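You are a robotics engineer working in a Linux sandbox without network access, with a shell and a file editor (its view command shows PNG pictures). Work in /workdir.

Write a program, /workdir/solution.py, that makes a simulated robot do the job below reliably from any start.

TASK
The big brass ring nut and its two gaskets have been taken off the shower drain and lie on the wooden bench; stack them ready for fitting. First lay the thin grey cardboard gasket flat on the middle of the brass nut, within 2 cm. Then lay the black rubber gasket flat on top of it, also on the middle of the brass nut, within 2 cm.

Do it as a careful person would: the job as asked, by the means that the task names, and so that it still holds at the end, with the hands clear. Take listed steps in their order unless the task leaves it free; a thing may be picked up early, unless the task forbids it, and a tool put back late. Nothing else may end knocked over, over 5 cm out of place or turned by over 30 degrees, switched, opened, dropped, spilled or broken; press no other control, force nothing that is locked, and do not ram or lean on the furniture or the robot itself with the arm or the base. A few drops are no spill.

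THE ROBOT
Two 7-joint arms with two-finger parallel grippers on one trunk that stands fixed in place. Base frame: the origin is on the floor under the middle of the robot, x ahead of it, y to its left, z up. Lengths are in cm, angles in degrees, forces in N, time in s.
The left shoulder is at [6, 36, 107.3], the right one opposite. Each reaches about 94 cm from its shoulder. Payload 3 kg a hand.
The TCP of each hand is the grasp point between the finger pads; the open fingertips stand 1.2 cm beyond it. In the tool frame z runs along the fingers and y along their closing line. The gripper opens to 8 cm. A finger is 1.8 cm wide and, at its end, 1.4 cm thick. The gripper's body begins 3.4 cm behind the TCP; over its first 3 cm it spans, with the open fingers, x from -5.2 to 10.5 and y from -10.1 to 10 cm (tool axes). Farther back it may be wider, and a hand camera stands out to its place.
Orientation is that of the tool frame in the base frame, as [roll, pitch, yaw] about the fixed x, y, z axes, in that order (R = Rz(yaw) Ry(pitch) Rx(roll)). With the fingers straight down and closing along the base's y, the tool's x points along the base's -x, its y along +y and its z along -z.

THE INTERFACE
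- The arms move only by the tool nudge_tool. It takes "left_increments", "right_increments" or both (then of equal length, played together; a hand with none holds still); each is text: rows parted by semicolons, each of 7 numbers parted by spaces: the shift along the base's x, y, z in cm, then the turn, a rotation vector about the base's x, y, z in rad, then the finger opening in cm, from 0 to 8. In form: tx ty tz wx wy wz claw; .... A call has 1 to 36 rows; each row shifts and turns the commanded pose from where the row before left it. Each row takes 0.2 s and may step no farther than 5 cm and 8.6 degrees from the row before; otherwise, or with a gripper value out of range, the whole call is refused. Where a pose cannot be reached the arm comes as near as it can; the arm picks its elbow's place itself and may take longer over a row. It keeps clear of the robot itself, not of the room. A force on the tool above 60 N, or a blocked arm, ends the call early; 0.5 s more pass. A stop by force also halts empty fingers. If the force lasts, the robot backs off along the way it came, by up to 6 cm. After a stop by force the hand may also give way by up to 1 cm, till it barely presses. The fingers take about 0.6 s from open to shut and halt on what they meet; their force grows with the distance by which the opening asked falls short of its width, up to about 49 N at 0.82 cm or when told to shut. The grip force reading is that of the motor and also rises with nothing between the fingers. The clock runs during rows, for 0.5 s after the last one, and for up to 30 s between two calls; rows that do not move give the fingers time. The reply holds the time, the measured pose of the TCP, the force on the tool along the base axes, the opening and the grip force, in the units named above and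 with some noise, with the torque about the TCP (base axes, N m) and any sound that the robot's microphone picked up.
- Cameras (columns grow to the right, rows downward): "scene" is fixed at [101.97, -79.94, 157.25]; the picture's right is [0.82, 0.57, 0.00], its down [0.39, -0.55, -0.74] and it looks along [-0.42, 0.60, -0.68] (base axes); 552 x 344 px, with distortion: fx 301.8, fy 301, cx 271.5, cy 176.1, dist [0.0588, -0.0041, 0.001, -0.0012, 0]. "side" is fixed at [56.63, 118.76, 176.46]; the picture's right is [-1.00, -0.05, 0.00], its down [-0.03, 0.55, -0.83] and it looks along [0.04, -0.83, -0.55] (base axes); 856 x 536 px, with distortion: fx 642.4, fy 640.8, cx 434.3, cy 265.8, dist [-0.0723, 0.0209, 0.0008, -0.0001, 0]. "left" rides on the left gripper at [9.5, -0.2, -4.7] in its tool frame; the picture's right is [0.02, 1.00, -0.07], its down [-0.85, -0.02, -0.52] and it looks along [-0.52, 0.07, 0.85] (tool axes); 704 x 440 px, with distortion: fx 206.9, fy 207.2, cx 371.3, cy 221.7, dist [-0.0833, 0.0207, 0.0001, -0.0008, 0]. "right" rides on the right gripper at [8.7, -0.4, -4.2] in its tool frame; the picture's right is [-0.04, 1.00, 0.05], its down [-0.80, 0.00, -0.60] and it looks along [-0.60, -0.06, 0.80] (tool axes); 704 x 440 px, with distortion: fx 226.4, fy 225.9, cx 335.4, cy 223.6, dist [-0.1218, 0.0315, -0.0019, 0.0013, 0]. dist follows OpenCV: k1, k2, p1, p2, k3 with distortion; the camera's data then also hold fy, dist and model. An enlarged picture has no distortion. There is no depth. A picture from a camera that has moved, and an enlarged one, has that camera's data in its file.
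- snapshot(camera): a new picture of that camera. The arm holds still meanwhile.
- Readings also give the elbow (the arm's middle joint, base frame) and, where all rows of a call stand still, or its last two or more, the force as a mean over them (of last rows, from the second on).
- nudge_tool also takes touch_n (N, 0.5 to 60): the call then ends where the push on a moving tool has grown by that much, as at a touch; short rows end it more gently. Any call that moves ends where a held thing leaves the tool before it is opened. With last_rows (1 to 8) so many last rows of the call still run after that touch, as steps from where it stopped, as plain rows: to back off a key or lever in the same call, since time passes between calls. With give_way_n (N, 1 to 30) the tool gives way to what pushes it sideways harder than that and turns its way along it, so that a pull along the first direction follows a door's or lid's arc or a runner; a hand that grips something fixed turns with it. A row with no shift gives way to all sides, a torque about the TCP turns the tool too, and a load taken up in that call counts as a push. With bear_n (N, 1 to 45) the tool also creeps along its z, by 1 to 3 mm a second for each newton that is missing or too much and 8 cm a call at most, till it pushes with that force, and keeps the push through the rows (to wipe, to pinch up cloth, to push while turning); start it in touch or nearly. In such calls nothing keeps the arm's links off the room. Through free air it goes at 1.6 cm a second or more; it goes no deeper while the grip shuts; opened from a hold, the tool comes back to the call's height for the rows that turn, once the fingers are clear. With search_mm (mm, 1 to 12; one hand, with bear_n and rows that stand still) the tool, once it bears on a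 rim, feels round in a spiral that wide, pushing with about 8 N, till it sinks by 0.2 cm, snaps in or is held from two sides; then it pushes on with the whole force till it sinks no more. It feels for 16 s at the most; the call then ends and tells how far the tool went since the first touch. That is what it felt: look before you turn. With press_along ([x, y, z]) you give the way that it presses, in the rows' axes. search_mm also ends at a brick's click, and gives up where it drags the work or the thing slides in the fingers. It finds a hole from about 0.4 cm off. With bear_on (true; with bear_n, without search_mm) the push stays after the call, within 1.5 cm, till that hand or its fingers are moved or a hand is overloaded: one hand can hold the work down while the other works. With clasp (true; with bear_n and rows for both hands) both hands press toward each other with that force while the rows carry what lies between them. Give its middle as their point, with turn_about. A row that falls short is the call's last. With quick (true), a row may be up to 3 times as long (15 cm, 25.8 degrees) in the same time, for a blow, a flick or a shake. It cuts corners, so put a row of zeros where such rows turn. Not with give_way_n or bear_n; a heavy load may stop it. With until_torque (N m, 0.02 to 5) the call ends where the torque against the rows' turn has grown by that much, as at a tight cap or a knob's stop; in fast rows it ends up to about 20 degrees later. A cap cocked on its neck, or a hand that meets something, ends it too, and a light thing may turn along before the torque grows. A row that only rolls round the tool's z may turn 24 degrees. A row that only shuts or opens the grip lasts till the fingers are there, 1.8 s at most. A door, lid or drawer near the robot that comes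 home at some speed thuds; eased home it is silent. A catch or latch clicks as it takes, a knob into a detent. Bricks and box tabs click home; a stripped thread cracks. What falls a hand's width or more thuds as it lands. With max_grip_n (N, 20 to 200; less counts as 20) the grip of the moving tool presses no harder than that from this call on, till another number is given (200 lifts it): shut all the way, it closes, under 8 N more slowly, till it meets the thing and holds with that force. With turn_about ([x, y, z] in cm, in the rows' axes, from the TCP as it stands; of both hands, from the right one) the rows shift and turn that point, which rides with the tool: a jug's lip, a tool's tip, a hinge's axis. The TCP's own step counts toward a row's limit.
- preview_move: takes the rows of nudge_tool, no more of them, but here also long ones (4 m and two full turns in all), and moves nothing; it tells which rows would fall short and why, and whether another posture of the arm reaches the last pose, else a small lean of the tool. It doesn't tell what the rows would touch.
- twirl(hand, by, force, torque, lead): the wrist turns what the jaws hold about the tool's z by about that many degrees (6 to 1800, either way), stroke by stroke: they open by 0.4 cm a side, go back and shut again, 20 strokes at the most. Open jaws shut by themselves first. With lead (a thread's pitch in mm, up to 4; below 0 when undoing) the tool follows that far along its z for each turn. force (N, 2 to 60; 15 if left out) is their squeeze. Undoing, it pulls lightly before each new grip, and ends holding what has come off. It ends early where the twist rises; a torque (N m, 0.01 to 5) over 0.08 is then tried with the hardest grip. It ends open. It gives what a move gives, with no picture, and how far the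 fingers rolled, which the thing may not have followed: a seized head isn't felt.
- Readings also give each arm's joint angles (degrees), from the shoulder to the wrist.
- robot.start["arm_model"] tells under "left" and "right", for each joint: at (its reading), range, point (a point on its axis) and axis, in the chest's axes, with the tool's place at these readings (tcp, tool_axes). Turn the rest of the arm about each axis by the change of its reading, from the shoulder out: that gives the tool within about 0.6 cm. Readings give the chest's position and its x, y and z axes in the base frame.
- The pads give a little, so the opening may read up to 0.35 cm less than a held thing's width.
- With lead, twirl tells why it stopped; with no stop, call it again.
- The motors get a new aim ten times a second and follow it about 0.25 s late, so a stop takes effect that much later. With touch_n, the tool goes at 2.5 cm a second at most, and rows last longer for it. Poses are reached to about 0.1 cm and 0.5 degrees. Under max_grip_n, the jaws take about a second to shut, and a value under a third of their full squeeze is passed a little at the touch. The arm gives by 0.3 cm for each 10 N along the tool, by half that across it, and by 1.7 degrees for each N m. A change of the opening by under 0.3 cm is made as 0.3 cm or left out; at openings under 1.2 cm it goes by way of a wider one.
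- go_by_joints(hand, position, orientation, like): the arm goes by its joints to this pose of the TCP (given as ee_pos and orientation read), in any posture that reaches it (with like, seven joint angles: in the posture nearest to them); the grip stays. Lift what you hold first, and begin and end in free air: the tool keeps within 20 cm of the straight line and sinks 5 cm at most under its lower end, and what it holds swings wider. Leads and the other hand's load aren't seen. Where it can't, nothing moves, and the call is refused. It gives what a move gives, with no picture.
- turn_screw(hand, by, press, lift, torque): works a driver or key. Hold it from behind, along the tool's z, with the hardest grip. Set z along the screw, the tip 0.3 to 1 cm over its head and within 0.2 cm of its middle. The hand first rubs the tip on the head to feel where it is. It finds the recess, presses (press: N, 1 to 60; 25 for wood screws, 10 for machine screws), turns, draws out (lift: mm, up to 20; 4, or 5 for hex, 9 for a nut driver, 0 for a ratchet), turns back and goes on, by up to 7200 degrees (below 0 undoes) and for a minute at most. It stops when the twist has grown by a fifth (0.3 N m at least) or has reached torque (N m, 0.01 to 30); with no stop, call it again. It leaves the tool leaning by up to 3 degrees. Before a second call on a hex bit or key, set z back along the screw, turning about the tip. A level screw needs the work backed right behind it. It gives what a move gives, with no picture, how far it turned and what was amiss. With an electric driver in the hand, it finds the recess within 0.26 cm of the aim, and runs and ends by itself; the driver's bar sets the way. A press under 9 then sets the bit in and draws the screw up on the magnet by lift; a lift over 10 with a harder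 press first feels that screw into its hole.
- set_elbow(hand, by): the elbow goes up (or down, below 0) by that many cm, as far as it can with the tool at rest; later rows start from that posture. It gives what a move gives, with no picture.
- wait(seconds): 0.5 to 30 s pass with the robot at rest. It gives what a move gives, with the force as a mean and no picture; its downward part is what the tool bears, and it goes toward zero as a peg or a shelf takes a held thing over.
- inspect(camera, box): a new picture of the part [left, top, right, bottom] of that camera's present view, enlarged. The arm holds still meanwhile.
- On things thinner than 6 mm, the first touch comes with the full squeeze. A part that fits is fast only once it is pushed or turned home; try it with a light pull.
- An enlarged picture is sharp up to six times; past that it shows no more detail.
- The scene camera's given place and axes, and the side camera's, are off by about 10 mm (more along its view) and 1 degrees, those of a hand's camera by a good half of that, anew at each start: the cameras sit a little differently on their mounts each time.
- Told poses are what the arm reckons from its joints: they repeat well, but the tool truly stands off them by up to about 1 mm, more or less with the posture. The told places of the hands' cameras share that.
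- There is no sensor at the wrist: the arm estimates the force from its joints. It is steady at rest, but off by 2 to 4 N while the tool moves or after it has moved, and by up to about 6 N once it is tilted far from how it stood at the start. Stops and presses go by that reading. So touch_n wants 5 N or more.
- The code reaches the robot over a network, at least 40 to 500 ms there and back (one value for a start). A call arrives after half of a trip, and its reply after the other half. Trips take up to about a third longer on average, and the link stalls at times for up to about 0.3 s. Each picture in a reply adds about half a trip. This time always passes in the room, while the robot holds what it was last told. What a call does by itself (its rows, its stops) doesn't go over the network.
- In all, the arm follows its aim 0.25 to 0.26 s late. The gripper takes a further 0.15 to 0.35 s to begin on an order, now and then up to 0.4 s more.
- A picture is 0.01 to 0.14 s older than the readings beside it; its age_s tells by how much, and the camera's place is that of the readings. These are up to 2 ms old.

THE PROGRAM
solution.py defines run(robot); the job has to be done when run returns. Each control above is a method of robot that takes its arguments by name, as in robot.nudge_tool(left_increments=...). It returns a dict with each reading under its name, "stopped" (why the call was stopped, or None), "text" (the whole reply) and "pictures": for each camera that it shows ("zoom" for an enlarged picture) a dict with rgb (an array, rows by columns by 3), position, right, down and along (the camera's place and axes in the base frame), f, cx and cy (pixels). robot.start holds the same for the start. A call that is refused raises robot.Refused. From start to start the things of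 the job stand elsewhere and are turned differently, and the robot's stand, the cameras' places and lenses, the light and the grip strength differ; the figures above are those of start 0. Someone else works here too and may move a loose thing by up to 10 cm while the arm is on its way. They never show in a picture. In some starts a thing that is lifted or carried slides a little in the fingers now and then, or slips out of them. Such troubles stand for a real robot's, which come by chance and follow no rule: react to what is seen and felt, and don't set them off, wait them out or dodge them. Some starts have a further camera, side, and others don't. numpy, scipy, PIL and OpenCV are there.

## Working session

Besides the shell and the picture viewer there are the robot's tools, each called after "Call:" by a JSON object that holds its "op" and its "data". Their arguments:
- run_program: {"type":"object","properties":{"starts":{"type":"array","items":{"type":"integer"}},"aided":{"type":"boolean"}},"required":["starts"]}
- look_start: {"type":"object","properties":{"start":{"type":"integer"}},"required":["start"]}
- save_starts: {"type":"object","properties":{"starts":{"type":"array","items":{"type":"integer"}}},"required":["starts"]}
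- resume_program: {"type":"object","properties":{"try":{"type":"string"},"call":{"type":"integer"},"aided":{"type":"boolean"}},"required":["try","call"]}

Start 0 reads:
clock: 0.0
left_ee_pos: [41.28, 58.65, 107.66]
left_orientation: [180.0, 0.0, 180.0]
left_contact_force: [0.0, 0.0, 0.0]
left_moment: [0.0, 0.0, 0.0]
left_width: 8.01
left_grasp_force: 0.1
left_joint angles: [-32.7, -22.5, 0.0, 141.4, -0.1, 61.2, -32.6]
left_elbow: [2.2, 33.61, 139.59]
right_ee_pos: [56.11, -34.8, 103.97]
right_orientation: [-180.0, 0.1, -179.9]
right_contact_force: [0.0, 0.0, 0.0]
right_moment: [0.0, 0.0, 0.0]
right_width: 8.01
right_grasp_force: 0.0
right_joint angles: [1.0, -5.9, 0.4, 130.3, 0.0, 55.5, 1.3]
right_elbow: [11.0, -35.91, 139.58]
chest position: [0.0, 0.01, 107.31]
chest axes: [[1.0, -0.0003, 0.0], [0.0003, 1.0, 0.0], [0.0, 0.0, 1.0]]
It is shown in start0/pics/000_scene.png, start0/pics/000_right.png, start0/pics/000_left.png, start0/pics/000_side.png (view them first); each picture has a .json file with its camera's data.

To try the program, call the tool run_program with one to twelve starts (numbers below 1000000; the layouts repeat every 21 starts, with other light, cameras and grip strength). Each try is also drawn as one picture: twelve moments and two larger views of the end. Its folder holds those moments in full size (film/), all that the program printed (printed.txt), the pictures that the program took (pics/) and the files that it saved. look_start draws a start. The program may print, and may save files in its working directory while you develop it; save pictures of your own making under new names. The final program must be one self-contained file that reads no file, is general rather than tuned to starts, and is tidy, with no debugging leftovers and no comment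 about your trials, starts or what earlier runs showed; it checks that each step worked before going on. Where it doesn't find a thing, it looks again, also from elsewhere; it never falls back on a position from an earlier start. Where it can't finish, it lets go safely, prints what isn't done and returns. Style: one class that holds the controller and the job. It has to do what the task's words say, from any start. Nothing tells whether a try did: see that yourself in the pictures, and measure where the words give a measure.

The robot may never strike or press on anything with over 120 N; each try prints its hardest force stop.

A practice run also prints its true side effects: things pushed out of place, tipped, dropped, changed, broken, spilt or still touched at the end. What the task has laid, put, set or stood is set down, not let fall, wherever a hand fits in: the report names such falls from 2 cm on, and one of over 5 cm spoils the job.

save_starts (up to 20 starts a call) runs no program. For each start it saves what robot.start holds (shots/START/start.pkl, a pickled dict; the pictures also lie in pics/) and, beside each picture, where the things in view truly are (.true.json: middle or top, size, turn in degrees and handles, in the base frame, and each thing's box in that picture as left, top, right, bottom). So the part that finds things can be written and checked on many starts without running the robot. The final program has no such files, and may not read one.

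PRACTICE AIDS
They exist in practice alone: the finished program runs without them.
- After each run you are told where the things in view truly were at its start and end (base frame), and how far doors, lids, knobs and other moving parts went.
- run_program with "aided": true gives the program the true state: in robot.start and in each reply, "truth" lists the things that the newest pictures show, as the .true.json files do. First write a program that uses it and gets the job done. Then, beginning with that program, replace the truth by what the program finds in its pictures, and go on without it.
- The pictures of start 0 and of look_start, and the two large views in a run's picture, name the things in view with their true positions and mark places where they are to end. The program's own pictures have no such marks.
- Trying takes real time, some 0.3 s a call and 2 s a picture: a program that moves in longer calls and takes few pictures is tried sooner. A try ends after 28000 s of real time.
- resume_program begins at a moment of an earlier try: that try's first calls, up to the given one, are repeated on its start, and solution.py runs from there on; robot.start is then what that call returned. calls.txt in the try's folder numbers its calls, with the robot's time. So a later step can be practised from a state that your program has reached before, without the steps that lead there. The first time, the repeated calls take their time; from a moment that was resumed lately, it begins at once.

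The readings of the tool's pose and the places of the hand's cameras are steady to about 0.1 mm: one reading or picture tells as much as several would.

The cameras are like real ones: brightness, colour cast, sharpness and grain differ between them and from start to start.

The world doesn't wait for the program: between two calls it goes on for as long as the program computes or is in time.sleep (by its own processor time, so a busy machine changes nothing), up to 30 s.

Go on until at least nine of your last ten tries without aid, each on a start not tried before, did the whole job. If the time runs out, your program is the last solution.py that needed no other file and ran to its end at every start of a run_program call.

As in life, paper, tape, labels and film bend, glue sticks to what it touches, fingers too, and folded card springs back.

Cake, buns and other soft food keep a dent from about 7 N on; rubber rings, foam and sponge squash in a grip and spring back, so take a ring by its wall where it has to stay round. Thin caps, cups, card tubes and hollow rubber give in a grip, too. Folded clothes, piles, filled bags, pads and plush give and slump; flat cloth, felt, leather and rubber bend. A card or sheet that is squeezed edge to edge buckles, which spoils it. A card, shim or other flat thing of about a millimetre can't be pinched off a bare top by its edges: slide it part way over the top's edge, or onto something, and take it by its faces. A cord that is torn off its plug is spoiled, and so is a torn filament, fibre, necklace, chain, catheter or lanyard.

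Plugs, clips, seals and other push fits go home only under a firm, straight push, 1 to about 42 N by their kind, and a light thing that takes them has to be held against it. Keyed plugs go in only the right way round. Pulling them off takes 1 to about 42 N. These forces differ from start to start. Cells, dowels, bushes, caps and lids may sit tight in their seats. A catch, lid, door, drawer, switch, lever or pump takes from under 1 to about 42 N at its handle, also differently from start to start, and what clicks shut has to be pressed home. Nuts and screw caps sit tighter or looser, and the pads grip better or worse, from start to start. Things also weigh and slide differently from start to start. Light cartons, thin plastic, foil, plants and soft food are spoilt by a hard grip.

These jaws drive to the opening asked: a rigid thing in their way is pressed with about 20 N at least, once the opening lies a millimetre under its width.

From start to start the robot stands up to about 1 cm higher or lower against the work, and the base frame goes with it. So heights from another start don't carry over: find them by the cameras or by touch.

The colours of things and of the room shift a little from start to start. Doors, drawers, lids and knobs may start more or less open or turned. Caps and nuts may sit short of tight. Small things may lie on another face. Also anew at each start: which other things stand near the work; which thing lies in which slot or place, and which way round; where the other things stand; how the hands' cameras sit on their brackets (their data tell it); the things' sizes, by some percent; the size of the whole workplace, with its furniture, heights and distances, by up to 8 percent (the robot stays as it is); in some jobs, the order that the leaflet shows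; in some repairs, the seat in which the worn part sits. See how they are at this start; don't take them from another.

```bash
cd /workdir; ls -laR . | head -50; for f in start0/pics/*.json; do echo $f; cat $f; echo; done; nproc; python3 -c "import cv2, scipy, numpy; print(cv2.__version__, scipy.__version__, numpy.__version__)"
```

```text
.:
total 16
drwxr-xr-x  4 agent agent 4096 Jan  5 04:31 .
drwxr-xr-x 22 root  root  4096 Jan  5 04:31 ..
drwxr-xr-x  2 agent agent 4096 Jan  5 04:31 pics
drwxr-xr-x  3 agent agent 4096 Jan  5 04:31 start0

./pics:
total 8
drwxr-xr-x 2 agent agent 4096 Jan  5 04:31 .
drwxr-xr-x 4 agent agent 4096 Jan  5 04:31 ..

./start0:
total 12
drwxr-xr-x 3 agent agent 4096 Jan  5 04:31 .
drwxr-xr-x 4 agent agent 4096 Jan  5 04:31 ..
drwxr-xr-x 2 agent agent 4096 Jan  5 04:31 pics

./start0/pics:
total 1748
drwxr-xr-x 2 agent agent   4096 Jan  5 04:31 .
drwxr-xr-x 3 agent agent   4096 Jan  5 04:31 ..
-rw-r--r-- 1 agent agent    275 Jan  1  1970 000_left.json
-rw-r--r-- 1 agent agent 362605 Jan  1  1970 000_left.png
-rw-r--r-- 1 agent agent    276 Jan  1  1970 000_right.json
-rw-r--r-- 1 agent agent 446894 Jan  1  1970 000_right.png
-rw-r--r-- 1 agent agent    275 Jan  1  1970 000_scene.json
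-rw-r--r-- 1 agent agent 302215 Jan  1  1970 000_scene.png
-rw-r--r-- 1 agent agent    277 Jan  1  1970 000_side.json
-rw-r--r-- 1 agent agent 645781 Jan  1  1970 000_side.png
start0/pics/000_left.json
{"position": [31.73, 58.45, 112.43], "right": [-0.0163, 0.9975, 0.0689], "down": [0.8542, -0.022, 0.5196], "along": [0.5198, 0.0672, -0.8517], "f": 206.9, "cx": 371.3, "cy": 221.7, "fy": 207.2, "dist": [-0.0833, 0.0207, 0.0001, -0.0008, 0], "model": "radial", "age_s": 0.103}
start0/pics/000_right.json
{"position": [47.5, -35.13, 108.02], "right": [0.0368, 0.9984, -0.0443], "down": [0.799, -0.0028, 0.6012], "along": [0.6001, -0.0576, -0.7979], "f": 226.4, "cx": 335.4, "cy": 223.6, "fy": 225.9, "dist": [-0.1218, 0.0315, -0.0019, 0.0013, 0], "model": "radial", "age_s": 0.086}
start0/pics/000_scene.json
{"position": [101.97, -79.94, 157.25], "right": [0.8199, 0.5725, 0.0], "down": [0.3874, -0.5549, -0.7362], "along": [-0.4215, 0.6036, -0.6767], "f": 301.8, "cx": 271.5, "cy": 176.1, "fy": 301.0, "dist": [0.0588, -0.0041, 0.001, -0.0012, 0], "model": "radial", "age_s": 0.108}
start0/pics/000_side.json
{"position": [56.63, 118.76, 176.46], "right": [-0.9988, -0.0481, 0.0], "down": [-0.0265, 0.5504, -0.8345], "along": [0.0401, -0.8335, -0.5511], "f": 642.4, "cx": 434.3, "cy": 265.8, "fy": 640.8, "dist": [-0.0723, 0.0209, 0.0008, -0.0001, 0], "model": "radial", "age_s": 0.094}
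2
4.12.0 1.16.1 2.3.5
```

View /workdir/start0/pics/000_scene.png

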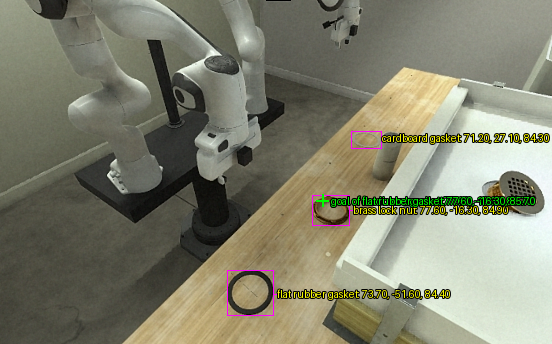

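View /workdir/start0/pics/000_right.png

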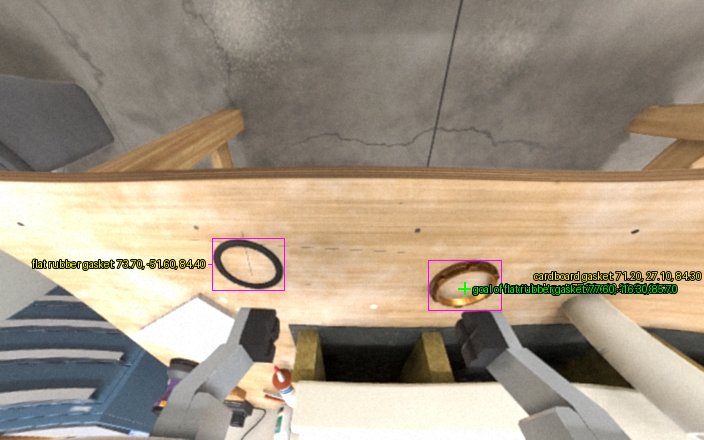

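View /workdir/start0/pics/000_left.png

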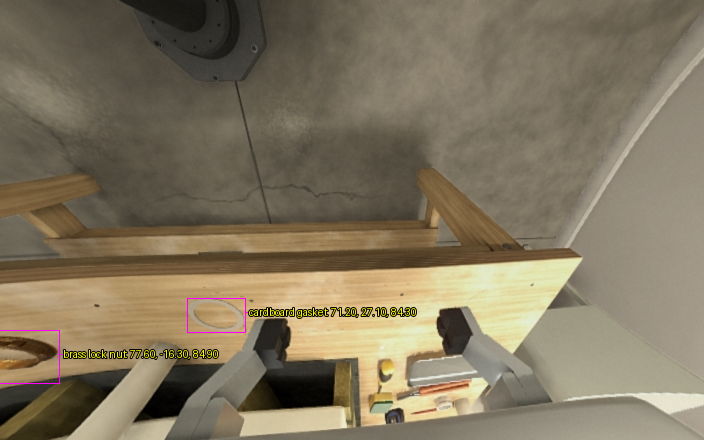

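View /workdir/start0/pics/000_side.png

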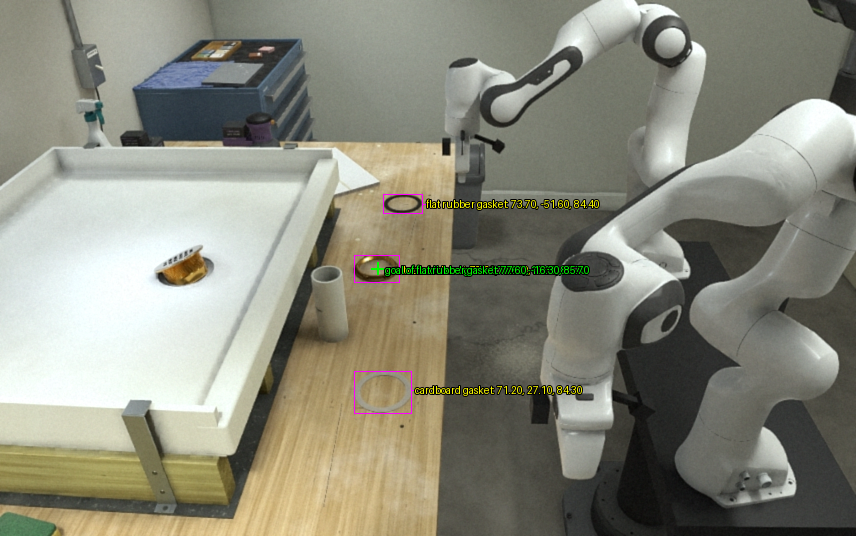

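Call:
{"op": "save_starts", "data": {"starts": [0,1,2,3,4,5,6,7,8,9,10,11,12,13,14,15,16,17,18,19]}}

```text
shots/0: start.pkl, pics/000_scene.true.json, pics/000_right.true.json, pics/000_left.true.json, pics/000_side.true.json
shots/1: start.pkl, pics/000_scene.true.json, pics/000_right.true.json, pics/000_left.true.json, pics/000_side.true.json
shots/2: start.pkl, pics/000_scene.true.json, pics/000_right.true.json, pics/000_left.true.json, pics/000_side.true.json
shots/3: start.pkl, pics/000_scene.true.json, pics/000_right.true.json, pics/000_left.true.json, pics/000_side.true.json
shots/4: start.pkl, pics/000_scene.true.json, pics/000_right.true.json, pics/000_left.true.json, pics/000_side.true.json
shots/5: start.pkl, pics/000_scene.true.json, pics/000_right.true.json, pics/000_left.true.json, pics/000_side.true.json
shots/6: start.pkl, pics/000_scene.true.json, pics/000_right.true.json, pics/000_left.true.json, pics/000_side.true.json
shots/7: start.pkl, pics/000_scene.true.json, pics/000_right.true.json, pics/000_left.true.json, pics/000_side.true.json
shots/8: start.pkl, pics/000_scene.true.json, pics/000_right.true.json, pics/000_left.true.json, pics/000_side.true.json
shots/9: start.pkl, pics/000_scene.true.json, pics/000_right.true.json, pics/000_left.true.json, pics/000_side.true.json
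shots/10: start.pkl, pics/000_scene.true.json, pics/000_right.true.json, pics/000_left.true.json, pics/000_side.true.json
shots/11: start.pkl, pics/000_scene.true.json, pics/000_right.true.json, pics/000_left.true.json, pics/000_side.true.json
shots/12: start.pkl, pics/000_scene.true.json, pics/000_right.true.json, pics/000_left.true.json, pics/000_side.true.json
shots/13: start.pkl, pics/000_scene.true.json, pics/000_right.true.json, pics/000_left.true.json, pics/000_side.true.json
shots/14: start.pkl, pics/000_scene.true.json, pics/000_right.true.json, pics/000_left.true.json, pics/000_side.true.json
shots/15: start.pkl, pics/000_scene.true.json, pics/000_right.true.json, pics/000_left.true.json, pics/000_side.true.json
shots/16: start.pkl, pics/000_scene.true.json, pics/000_right.true.json, pics/000_left.true.json, pics/000_side.true.json
shots/17: start.pkl, pics/000_scene.true.json, pics/000_right.true.json, pics/000_left.true.json, pics/000_side.true.json
shots/18: start.pkl, pics/000_scene.true.json, pics/000_right.true.json, pics/000_left.true.json, pics/000_side.true.json
shots/19: start.pkl, pics/000_scene.true.json, pics/000_right.true.json, pics/000_left.true.json, pics/000_side.true.json
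```

```bash
cd /workdir; ls shots/0 shots/0/pics; cat shots/0/pics/000_scene.true.json; echo; cat shots/0/pics/000_side.true.json; echo; python3 -c "
import pickle
d=pickle.load(open('shots/0/start.pkl','rb'))
for k,v in d.items():
    if k=='pictures':
        for c,p in v.items():
            print(c,{a:(b.shape if a=='rgb' else b) for a,b in p.items()})
    else: print(k,repr(v))
"
```

```text
shots/0:
pics
start.pkl

shots/0/pics:
000_left.json
000_left.png
000_left.true.json
000_right.json
000_right.png
000_right.true.json
000_scene.json
000_scene.png
000_scene.true.json
000_side.json
000_side.png
000_side.true.json
{"time_s": 0.0, "things": [{"name": "cardboard gasket", "centre": [71.2, 27.1, 84.3], "size": [11.5, 11.5, 0.2], "yaw": 121.0, "tilt": 0, "foot_top_z": [84.3, 84.4], "box": [351, 131, 381, 148]}, {"name": "brass lock nut", "centre": [77.6, -16.3, 84.9], "size": [11.5, 11.5, 1.4], "yaw": 126.0, "tilt": 0, "foot_top_z": [84.3, 85.6], "box": [312, 195, 349, 225]}, {"name": "flat rubber gasket", "centre": [73.7, -51.6, 84.4], "size": [11.5, 11.5, 0.4], "yaw": -110.0, "tilt": 0, "foot_top_z": [84.3, 84.6], "box": [227, 270, 273, 315]}]}
{"time_s": 0.0, "things": [{"name": "cardboard gasket", "centre": [71.2, 27.1, 84.3], "size": [11.5, 11.5, 0.2], "yaw": 121.0, "tilt": 0, "foot_top_z": [84.3, 84.4], "box": [354, 371, 411, 413]}, {"name": "brass lock nut", "centre": [77.6, -16.3, 84.9], "size": [11.5, 11.5, 1.4], "yaw": 126.0, "tilt": 0, "foot_top_z": [84.3, 85.6], "box": [354, 255, 399, 282]}, {"name": "flat rubber gasket", "centre": [73.7, -51.6, 84.4], "size": [11.5, 11.5, 0.4], "yaw": -110.0, "tilt": 0, "foot_top_z": [84.3, 84.6], "box": [383, 194, 422, 213]}]}
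stopped None
text 'clock: 0.0\nleft_ee_pos: [41.28, 58.65, 107.66]\nleft_orientation: [180.0, 0.0, 180.0]\nleft_contact_force: [0.0, 0.0, 0.0]\nleft_moment: [0.0, 0.0, 0.0]\nleft_width: 8.01\nleft_grasp_force: 0.1\nleft_joint angles: [-32.7, -22.5, 0.0, 141.4, -0.1, 61.2, -32.6]\nleft_elbow: [2.2, 33.61, 139.59]\nright_ee_pos: [56.11, -34.8, 103.97]\nright_orientation: [-180.0, 0.1, -179.9]\nright_contact_force: [0.0, 0.0, 0.0]\nright_moment: [0.0, 0.0, 0.0]\nright_width: 8.01\nright_grasp_force: 0.0\nright_joint angles: [1.0, -5.9, 0.4, 130.3, 0.0, 55.5, 1.3]\nright_elbow: [11.0, -35.91, 139.58]\nchest position: [0.0, 0.01, 107.31]\nchest axes: [[1.0, -0.0003, 0.0], [0.0003, 1.0, 0.0], [0.0, 0.0, 1.0]]'
clock 0.0
left_ee_pos [41.28, 58.65, 107.66]
left_orientation [180.0, 0.0, 180.0]
left_contact_force [0.0, 0.0, 0.0]
left_moment [0.0, 0.0, 0.0]
left_width 8.01
left_grasp_force 0.1
left_joint angles [-32.7, -22.5, 0.0, 141.4, -0.1, 61.2, -32.6]
left_elbow [2.2, 33.61, 139.59]
right_ee_pos [56.11, -34.8, 103.97]
right_orientation [-180.0, 0.1, -179.9]
right_contact_force [0.0, 0.0, 0.0]
right_moment [0.0, 0.0, 0.0]
right_width 8.01
right_grasp_force 0.0
right_joint angles [1.0, -5.9, 0.4, 130.3, 0.0, 55.5, 1.3]
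right_elbow [11.0, -35.91, 139.58]
chest position [0.0, 0.01, 107.31]
chest axes [[1.0, -0.0003, 0.0], [0.0003, 1.0, 0.0], [0.0, 0.0, 1.0]]
scene {'position': array([101.97, -79.94, 157.25]), 'right': array([0.8199, 0.5725, 0.    ]), 'down': array([ 0.3874, -0.5549, -0.7362]), 'along': array([-0.4215,  0.6036, -0.6767]), 'f': 301.8, 'cx': 271.5, 'cy': 176.1, 'fy': 301.0, 'dist': array([ 0.0588, -0.0041,  0.001 , -0.0012,  0.    ]), 'model': 'radial', 'age_s': 0.108, 'rgb': (344, 552, 3)}
right {'position': array([ 47.5 , -35.13, 108.02]), 'right': array([ 0.0368,  0.9984, -0.0443]), 'down': array([ 0.799 , -0.0028,  0.6012]), 'along': array([ 0.6001, -0.0576, -0.7979]), 'f': 226.4, 'cx': 335.4, 'cy': 223.6, 'fy': 225.9, 'dist': array([-0.1218,  0.0315, -0.0019,  0.0013,  0.    ]), 'model': 'radial', 'age_s': 0.086, 'rgb': (440, 704, 3)}
left {'position': array([ 31.73,  58.45, 112.43]), 'right': array([-0.0163,  0.9975,  0.0689]), 'down': array([ 0.8542, -0.022 ,  0.5196]), 'along': array([ 0.5198,  0.0672, -0.8517]), 'f': 206.9, 'cx': 371.3, 'cy': 221.7, 'fy': 207.2, 'dist': array([-0.0833,  0.0207,  0.0001, -0.0008,  0.    ]), 'model': 'radial', 'age_s': 0.103, 'rgb': (440, 704, 3)}
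side {'position': array([ 56.63, 118.76, 176.46]), 'right': array([-0.9988, -0.0481,  0.    ]), 'down': array([-0.0265,  0.5504, -0.8345]), 'along': array([ 0.0401, -0.8335, -0.5511]), 'f': 642.4, 'cx': 434.3, 'cy': 265.8, 'fy': 640.8, 'dist': array([-0.0723,  0.0209,  0.0008, -0.0001,  0.    ]), 'model': 'radial', 'age_s': 0.094, 'rgb': (536, 856, 3)}
arm_model {'left': {'at': [-32.69, -22.53, 0.02, 141.38, -0.05, 61.15, -32.65], 'range': [[-164.0, 164.0], [-99.0, 99.0], [-164.0, 164.0], [6.0, 174.0], [-164.0, 164.0], [-33.0, 179.0], [-209.0, 119.0]], 'point': [[6.0, 36.0, 0.0], [6.0, 36.0, 0.0], [-4.19, 29.46, 29.19], [2.22, 33.57, 32.35], [33.89, 53.88, 21.04], [33.89, 53.88, 21.04], [41.29, 58.63, 10.34]], 'axis': [[0.0, 0.0, -1.0], [-0.5401, 0.8416, 0.0], [0.3225, 0.207, -0.9237], [-0.5398, 0.8418, 0.0002], [-0.7373, -0.4729, 0.4826], [-0.5394, 0.842, 0.0009], [0.0006, -0.0007, 1.0]], 'slides': [False, False, False, False, False, False, False], 'tcp': [41.28, 58.64, 0.34], 'tool_axes': [[-1.0, 0.0, 0.0006], [0.0, 1.0, 0.0007], [-0.0006, 0.0007, -1.0]]}, 'right': {'at': [1.0, -5.87, 0.41, 130.33, 0.03, 55.48, 1.3], 'range': [[-164.0, 164.0], [-99.0, 99.0], [-164.0, 164.0], [6.0, 174.0], [-164.0, 164.0], [-33.0, 179.0], [-209.0, 119.0]], 'point': [[6.0, -36.0, 0.0], [6.0, -36.0, 0.0], [2.77, -36.06, 31.43], [10.97, -35.85, 32.28], [47.29, -34.97, 17.35], [47.29, -34.97, 17.35], [56.1, -34.76, 6.66]], 'axis': [[0.0, 0.0, 1.0], [-0.0175, 0.9998, 0.0], [-0.1022, -0.0018, 0.9948], [-0.0246, 0.9997, -0.0007], [0.8242, 0.0199, -0.5659], [-0.0244, 0.9997, -0.0003], [0.0009, -0.0003, -1.0]], 'slides': [False, False, False, False, False, False, False], 'tcp': [56.11, -34.76, -3.34], 'tool_axes': [[-1.0, -0.0016, -0.0009], [-0.0016, 1.0, -0.0003], [0.0009, -0.0003, -1.0]]}}
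```

Call:
{"op": "save_starts", "data": {"starts": [20,21,22,23,24,25,26,27,28,29,30,31,32,33,34,35,36,37,38,39]}}

```text
shots/20: start.pkl, pics/000_scene.true.json, pics/000_right.true.json, pics/000_left.true.json, pics/000_side.true.json
shots/21: start.pkl, pics/000_scene.true.json, pics/000_right.true.json, pics/000_left.true.json, pics/000_side.true.json
shots/22: start.pkl, pics/000_scene.true.json, pics/000_right.true.json, pics/000_left.true.json, pics/000_side.true.json
shots/23: start.pkl, pics/000_scene.true.json, pics/000_right.true.json, pics/000_left.true.json, pics/000_side.true.json
shots/24: start.pkl, pics/000_scene.true.json, pics/000_right.true.json, pics/000_left.true.json, pics/000_side.true.json
shots/25: start.pkl, pics/000_scene.true.json, pics/000_right.true.json, pics/000_left.true.json, pics/000_side.true.json
shots/26: start.pkl, pics/000_scene.true.json, pics/000_right.true.json, pics/000_left.true.json, pics/000_side.true.json
shots/27: start.pkl, pics/000_scene.true.json, pics/000_right.true.json, pics/000_left.true.json, pics/000_side.true.json
shots/28: start.pkl, pics/000_scene.true.json, pics/000_right.true.json, pics/000_left.true.json, pics/000_side.true.json
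shots/29: start.pkl, pics/000_scene.true.json, pics/000_right.true.json, pics/000_left.true.json, pics/000_side.true.json
shots/30: start.pkl, pics/000_scene.true.json, pics/000_right.true.json, pics/000_left.true.json, pics/000_side.true.json
shots/31: start.pkl, pics/000_scene.true.json, pics/000_right.true.json, pics/000_left.true.json, pics/000_side.true.json
shots/32: start.pkl, pics/000_scene.true.json, pics/000_right.true.json, pics/000_left.true.json, pics/000_side.true.json
shots/33: start.pkl, pics/000_scene.true.json, pics/000_right.true.json, pics/000_left.true.json, pics/000_side.true.json
shots/34: start.pkl, pics/000_scene.true.json, pics/000_right.true.json, pics/000_left.true.json, pics/000_side.true.json
shots/35: start.pkl, pics/000_scene.true.json, pics/000_right.true.json, pics/000_left.true.json, pics/000_side.true.json
shots/36: start.pkl, pics/000_scene.true.json, pics/000_right.true.json, pics/000_left.true.json, pics/000_side.true.json
shots/37: start.pkl, pics/000_scene.true.json, pics/000_right.true.json, pics/000_left.true.json, pics/000_side.true.json
shots/38: start.pkl, pics/000_scene.true.json, pics/000_right.true.json, pics/000_left.true.json, pics/000_side.true.json
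shots/39: start.pkl, pics/000_scene.true.json, pics/000_right.true.json, pics/000_left.true.json, pics/000_side.true.json
```

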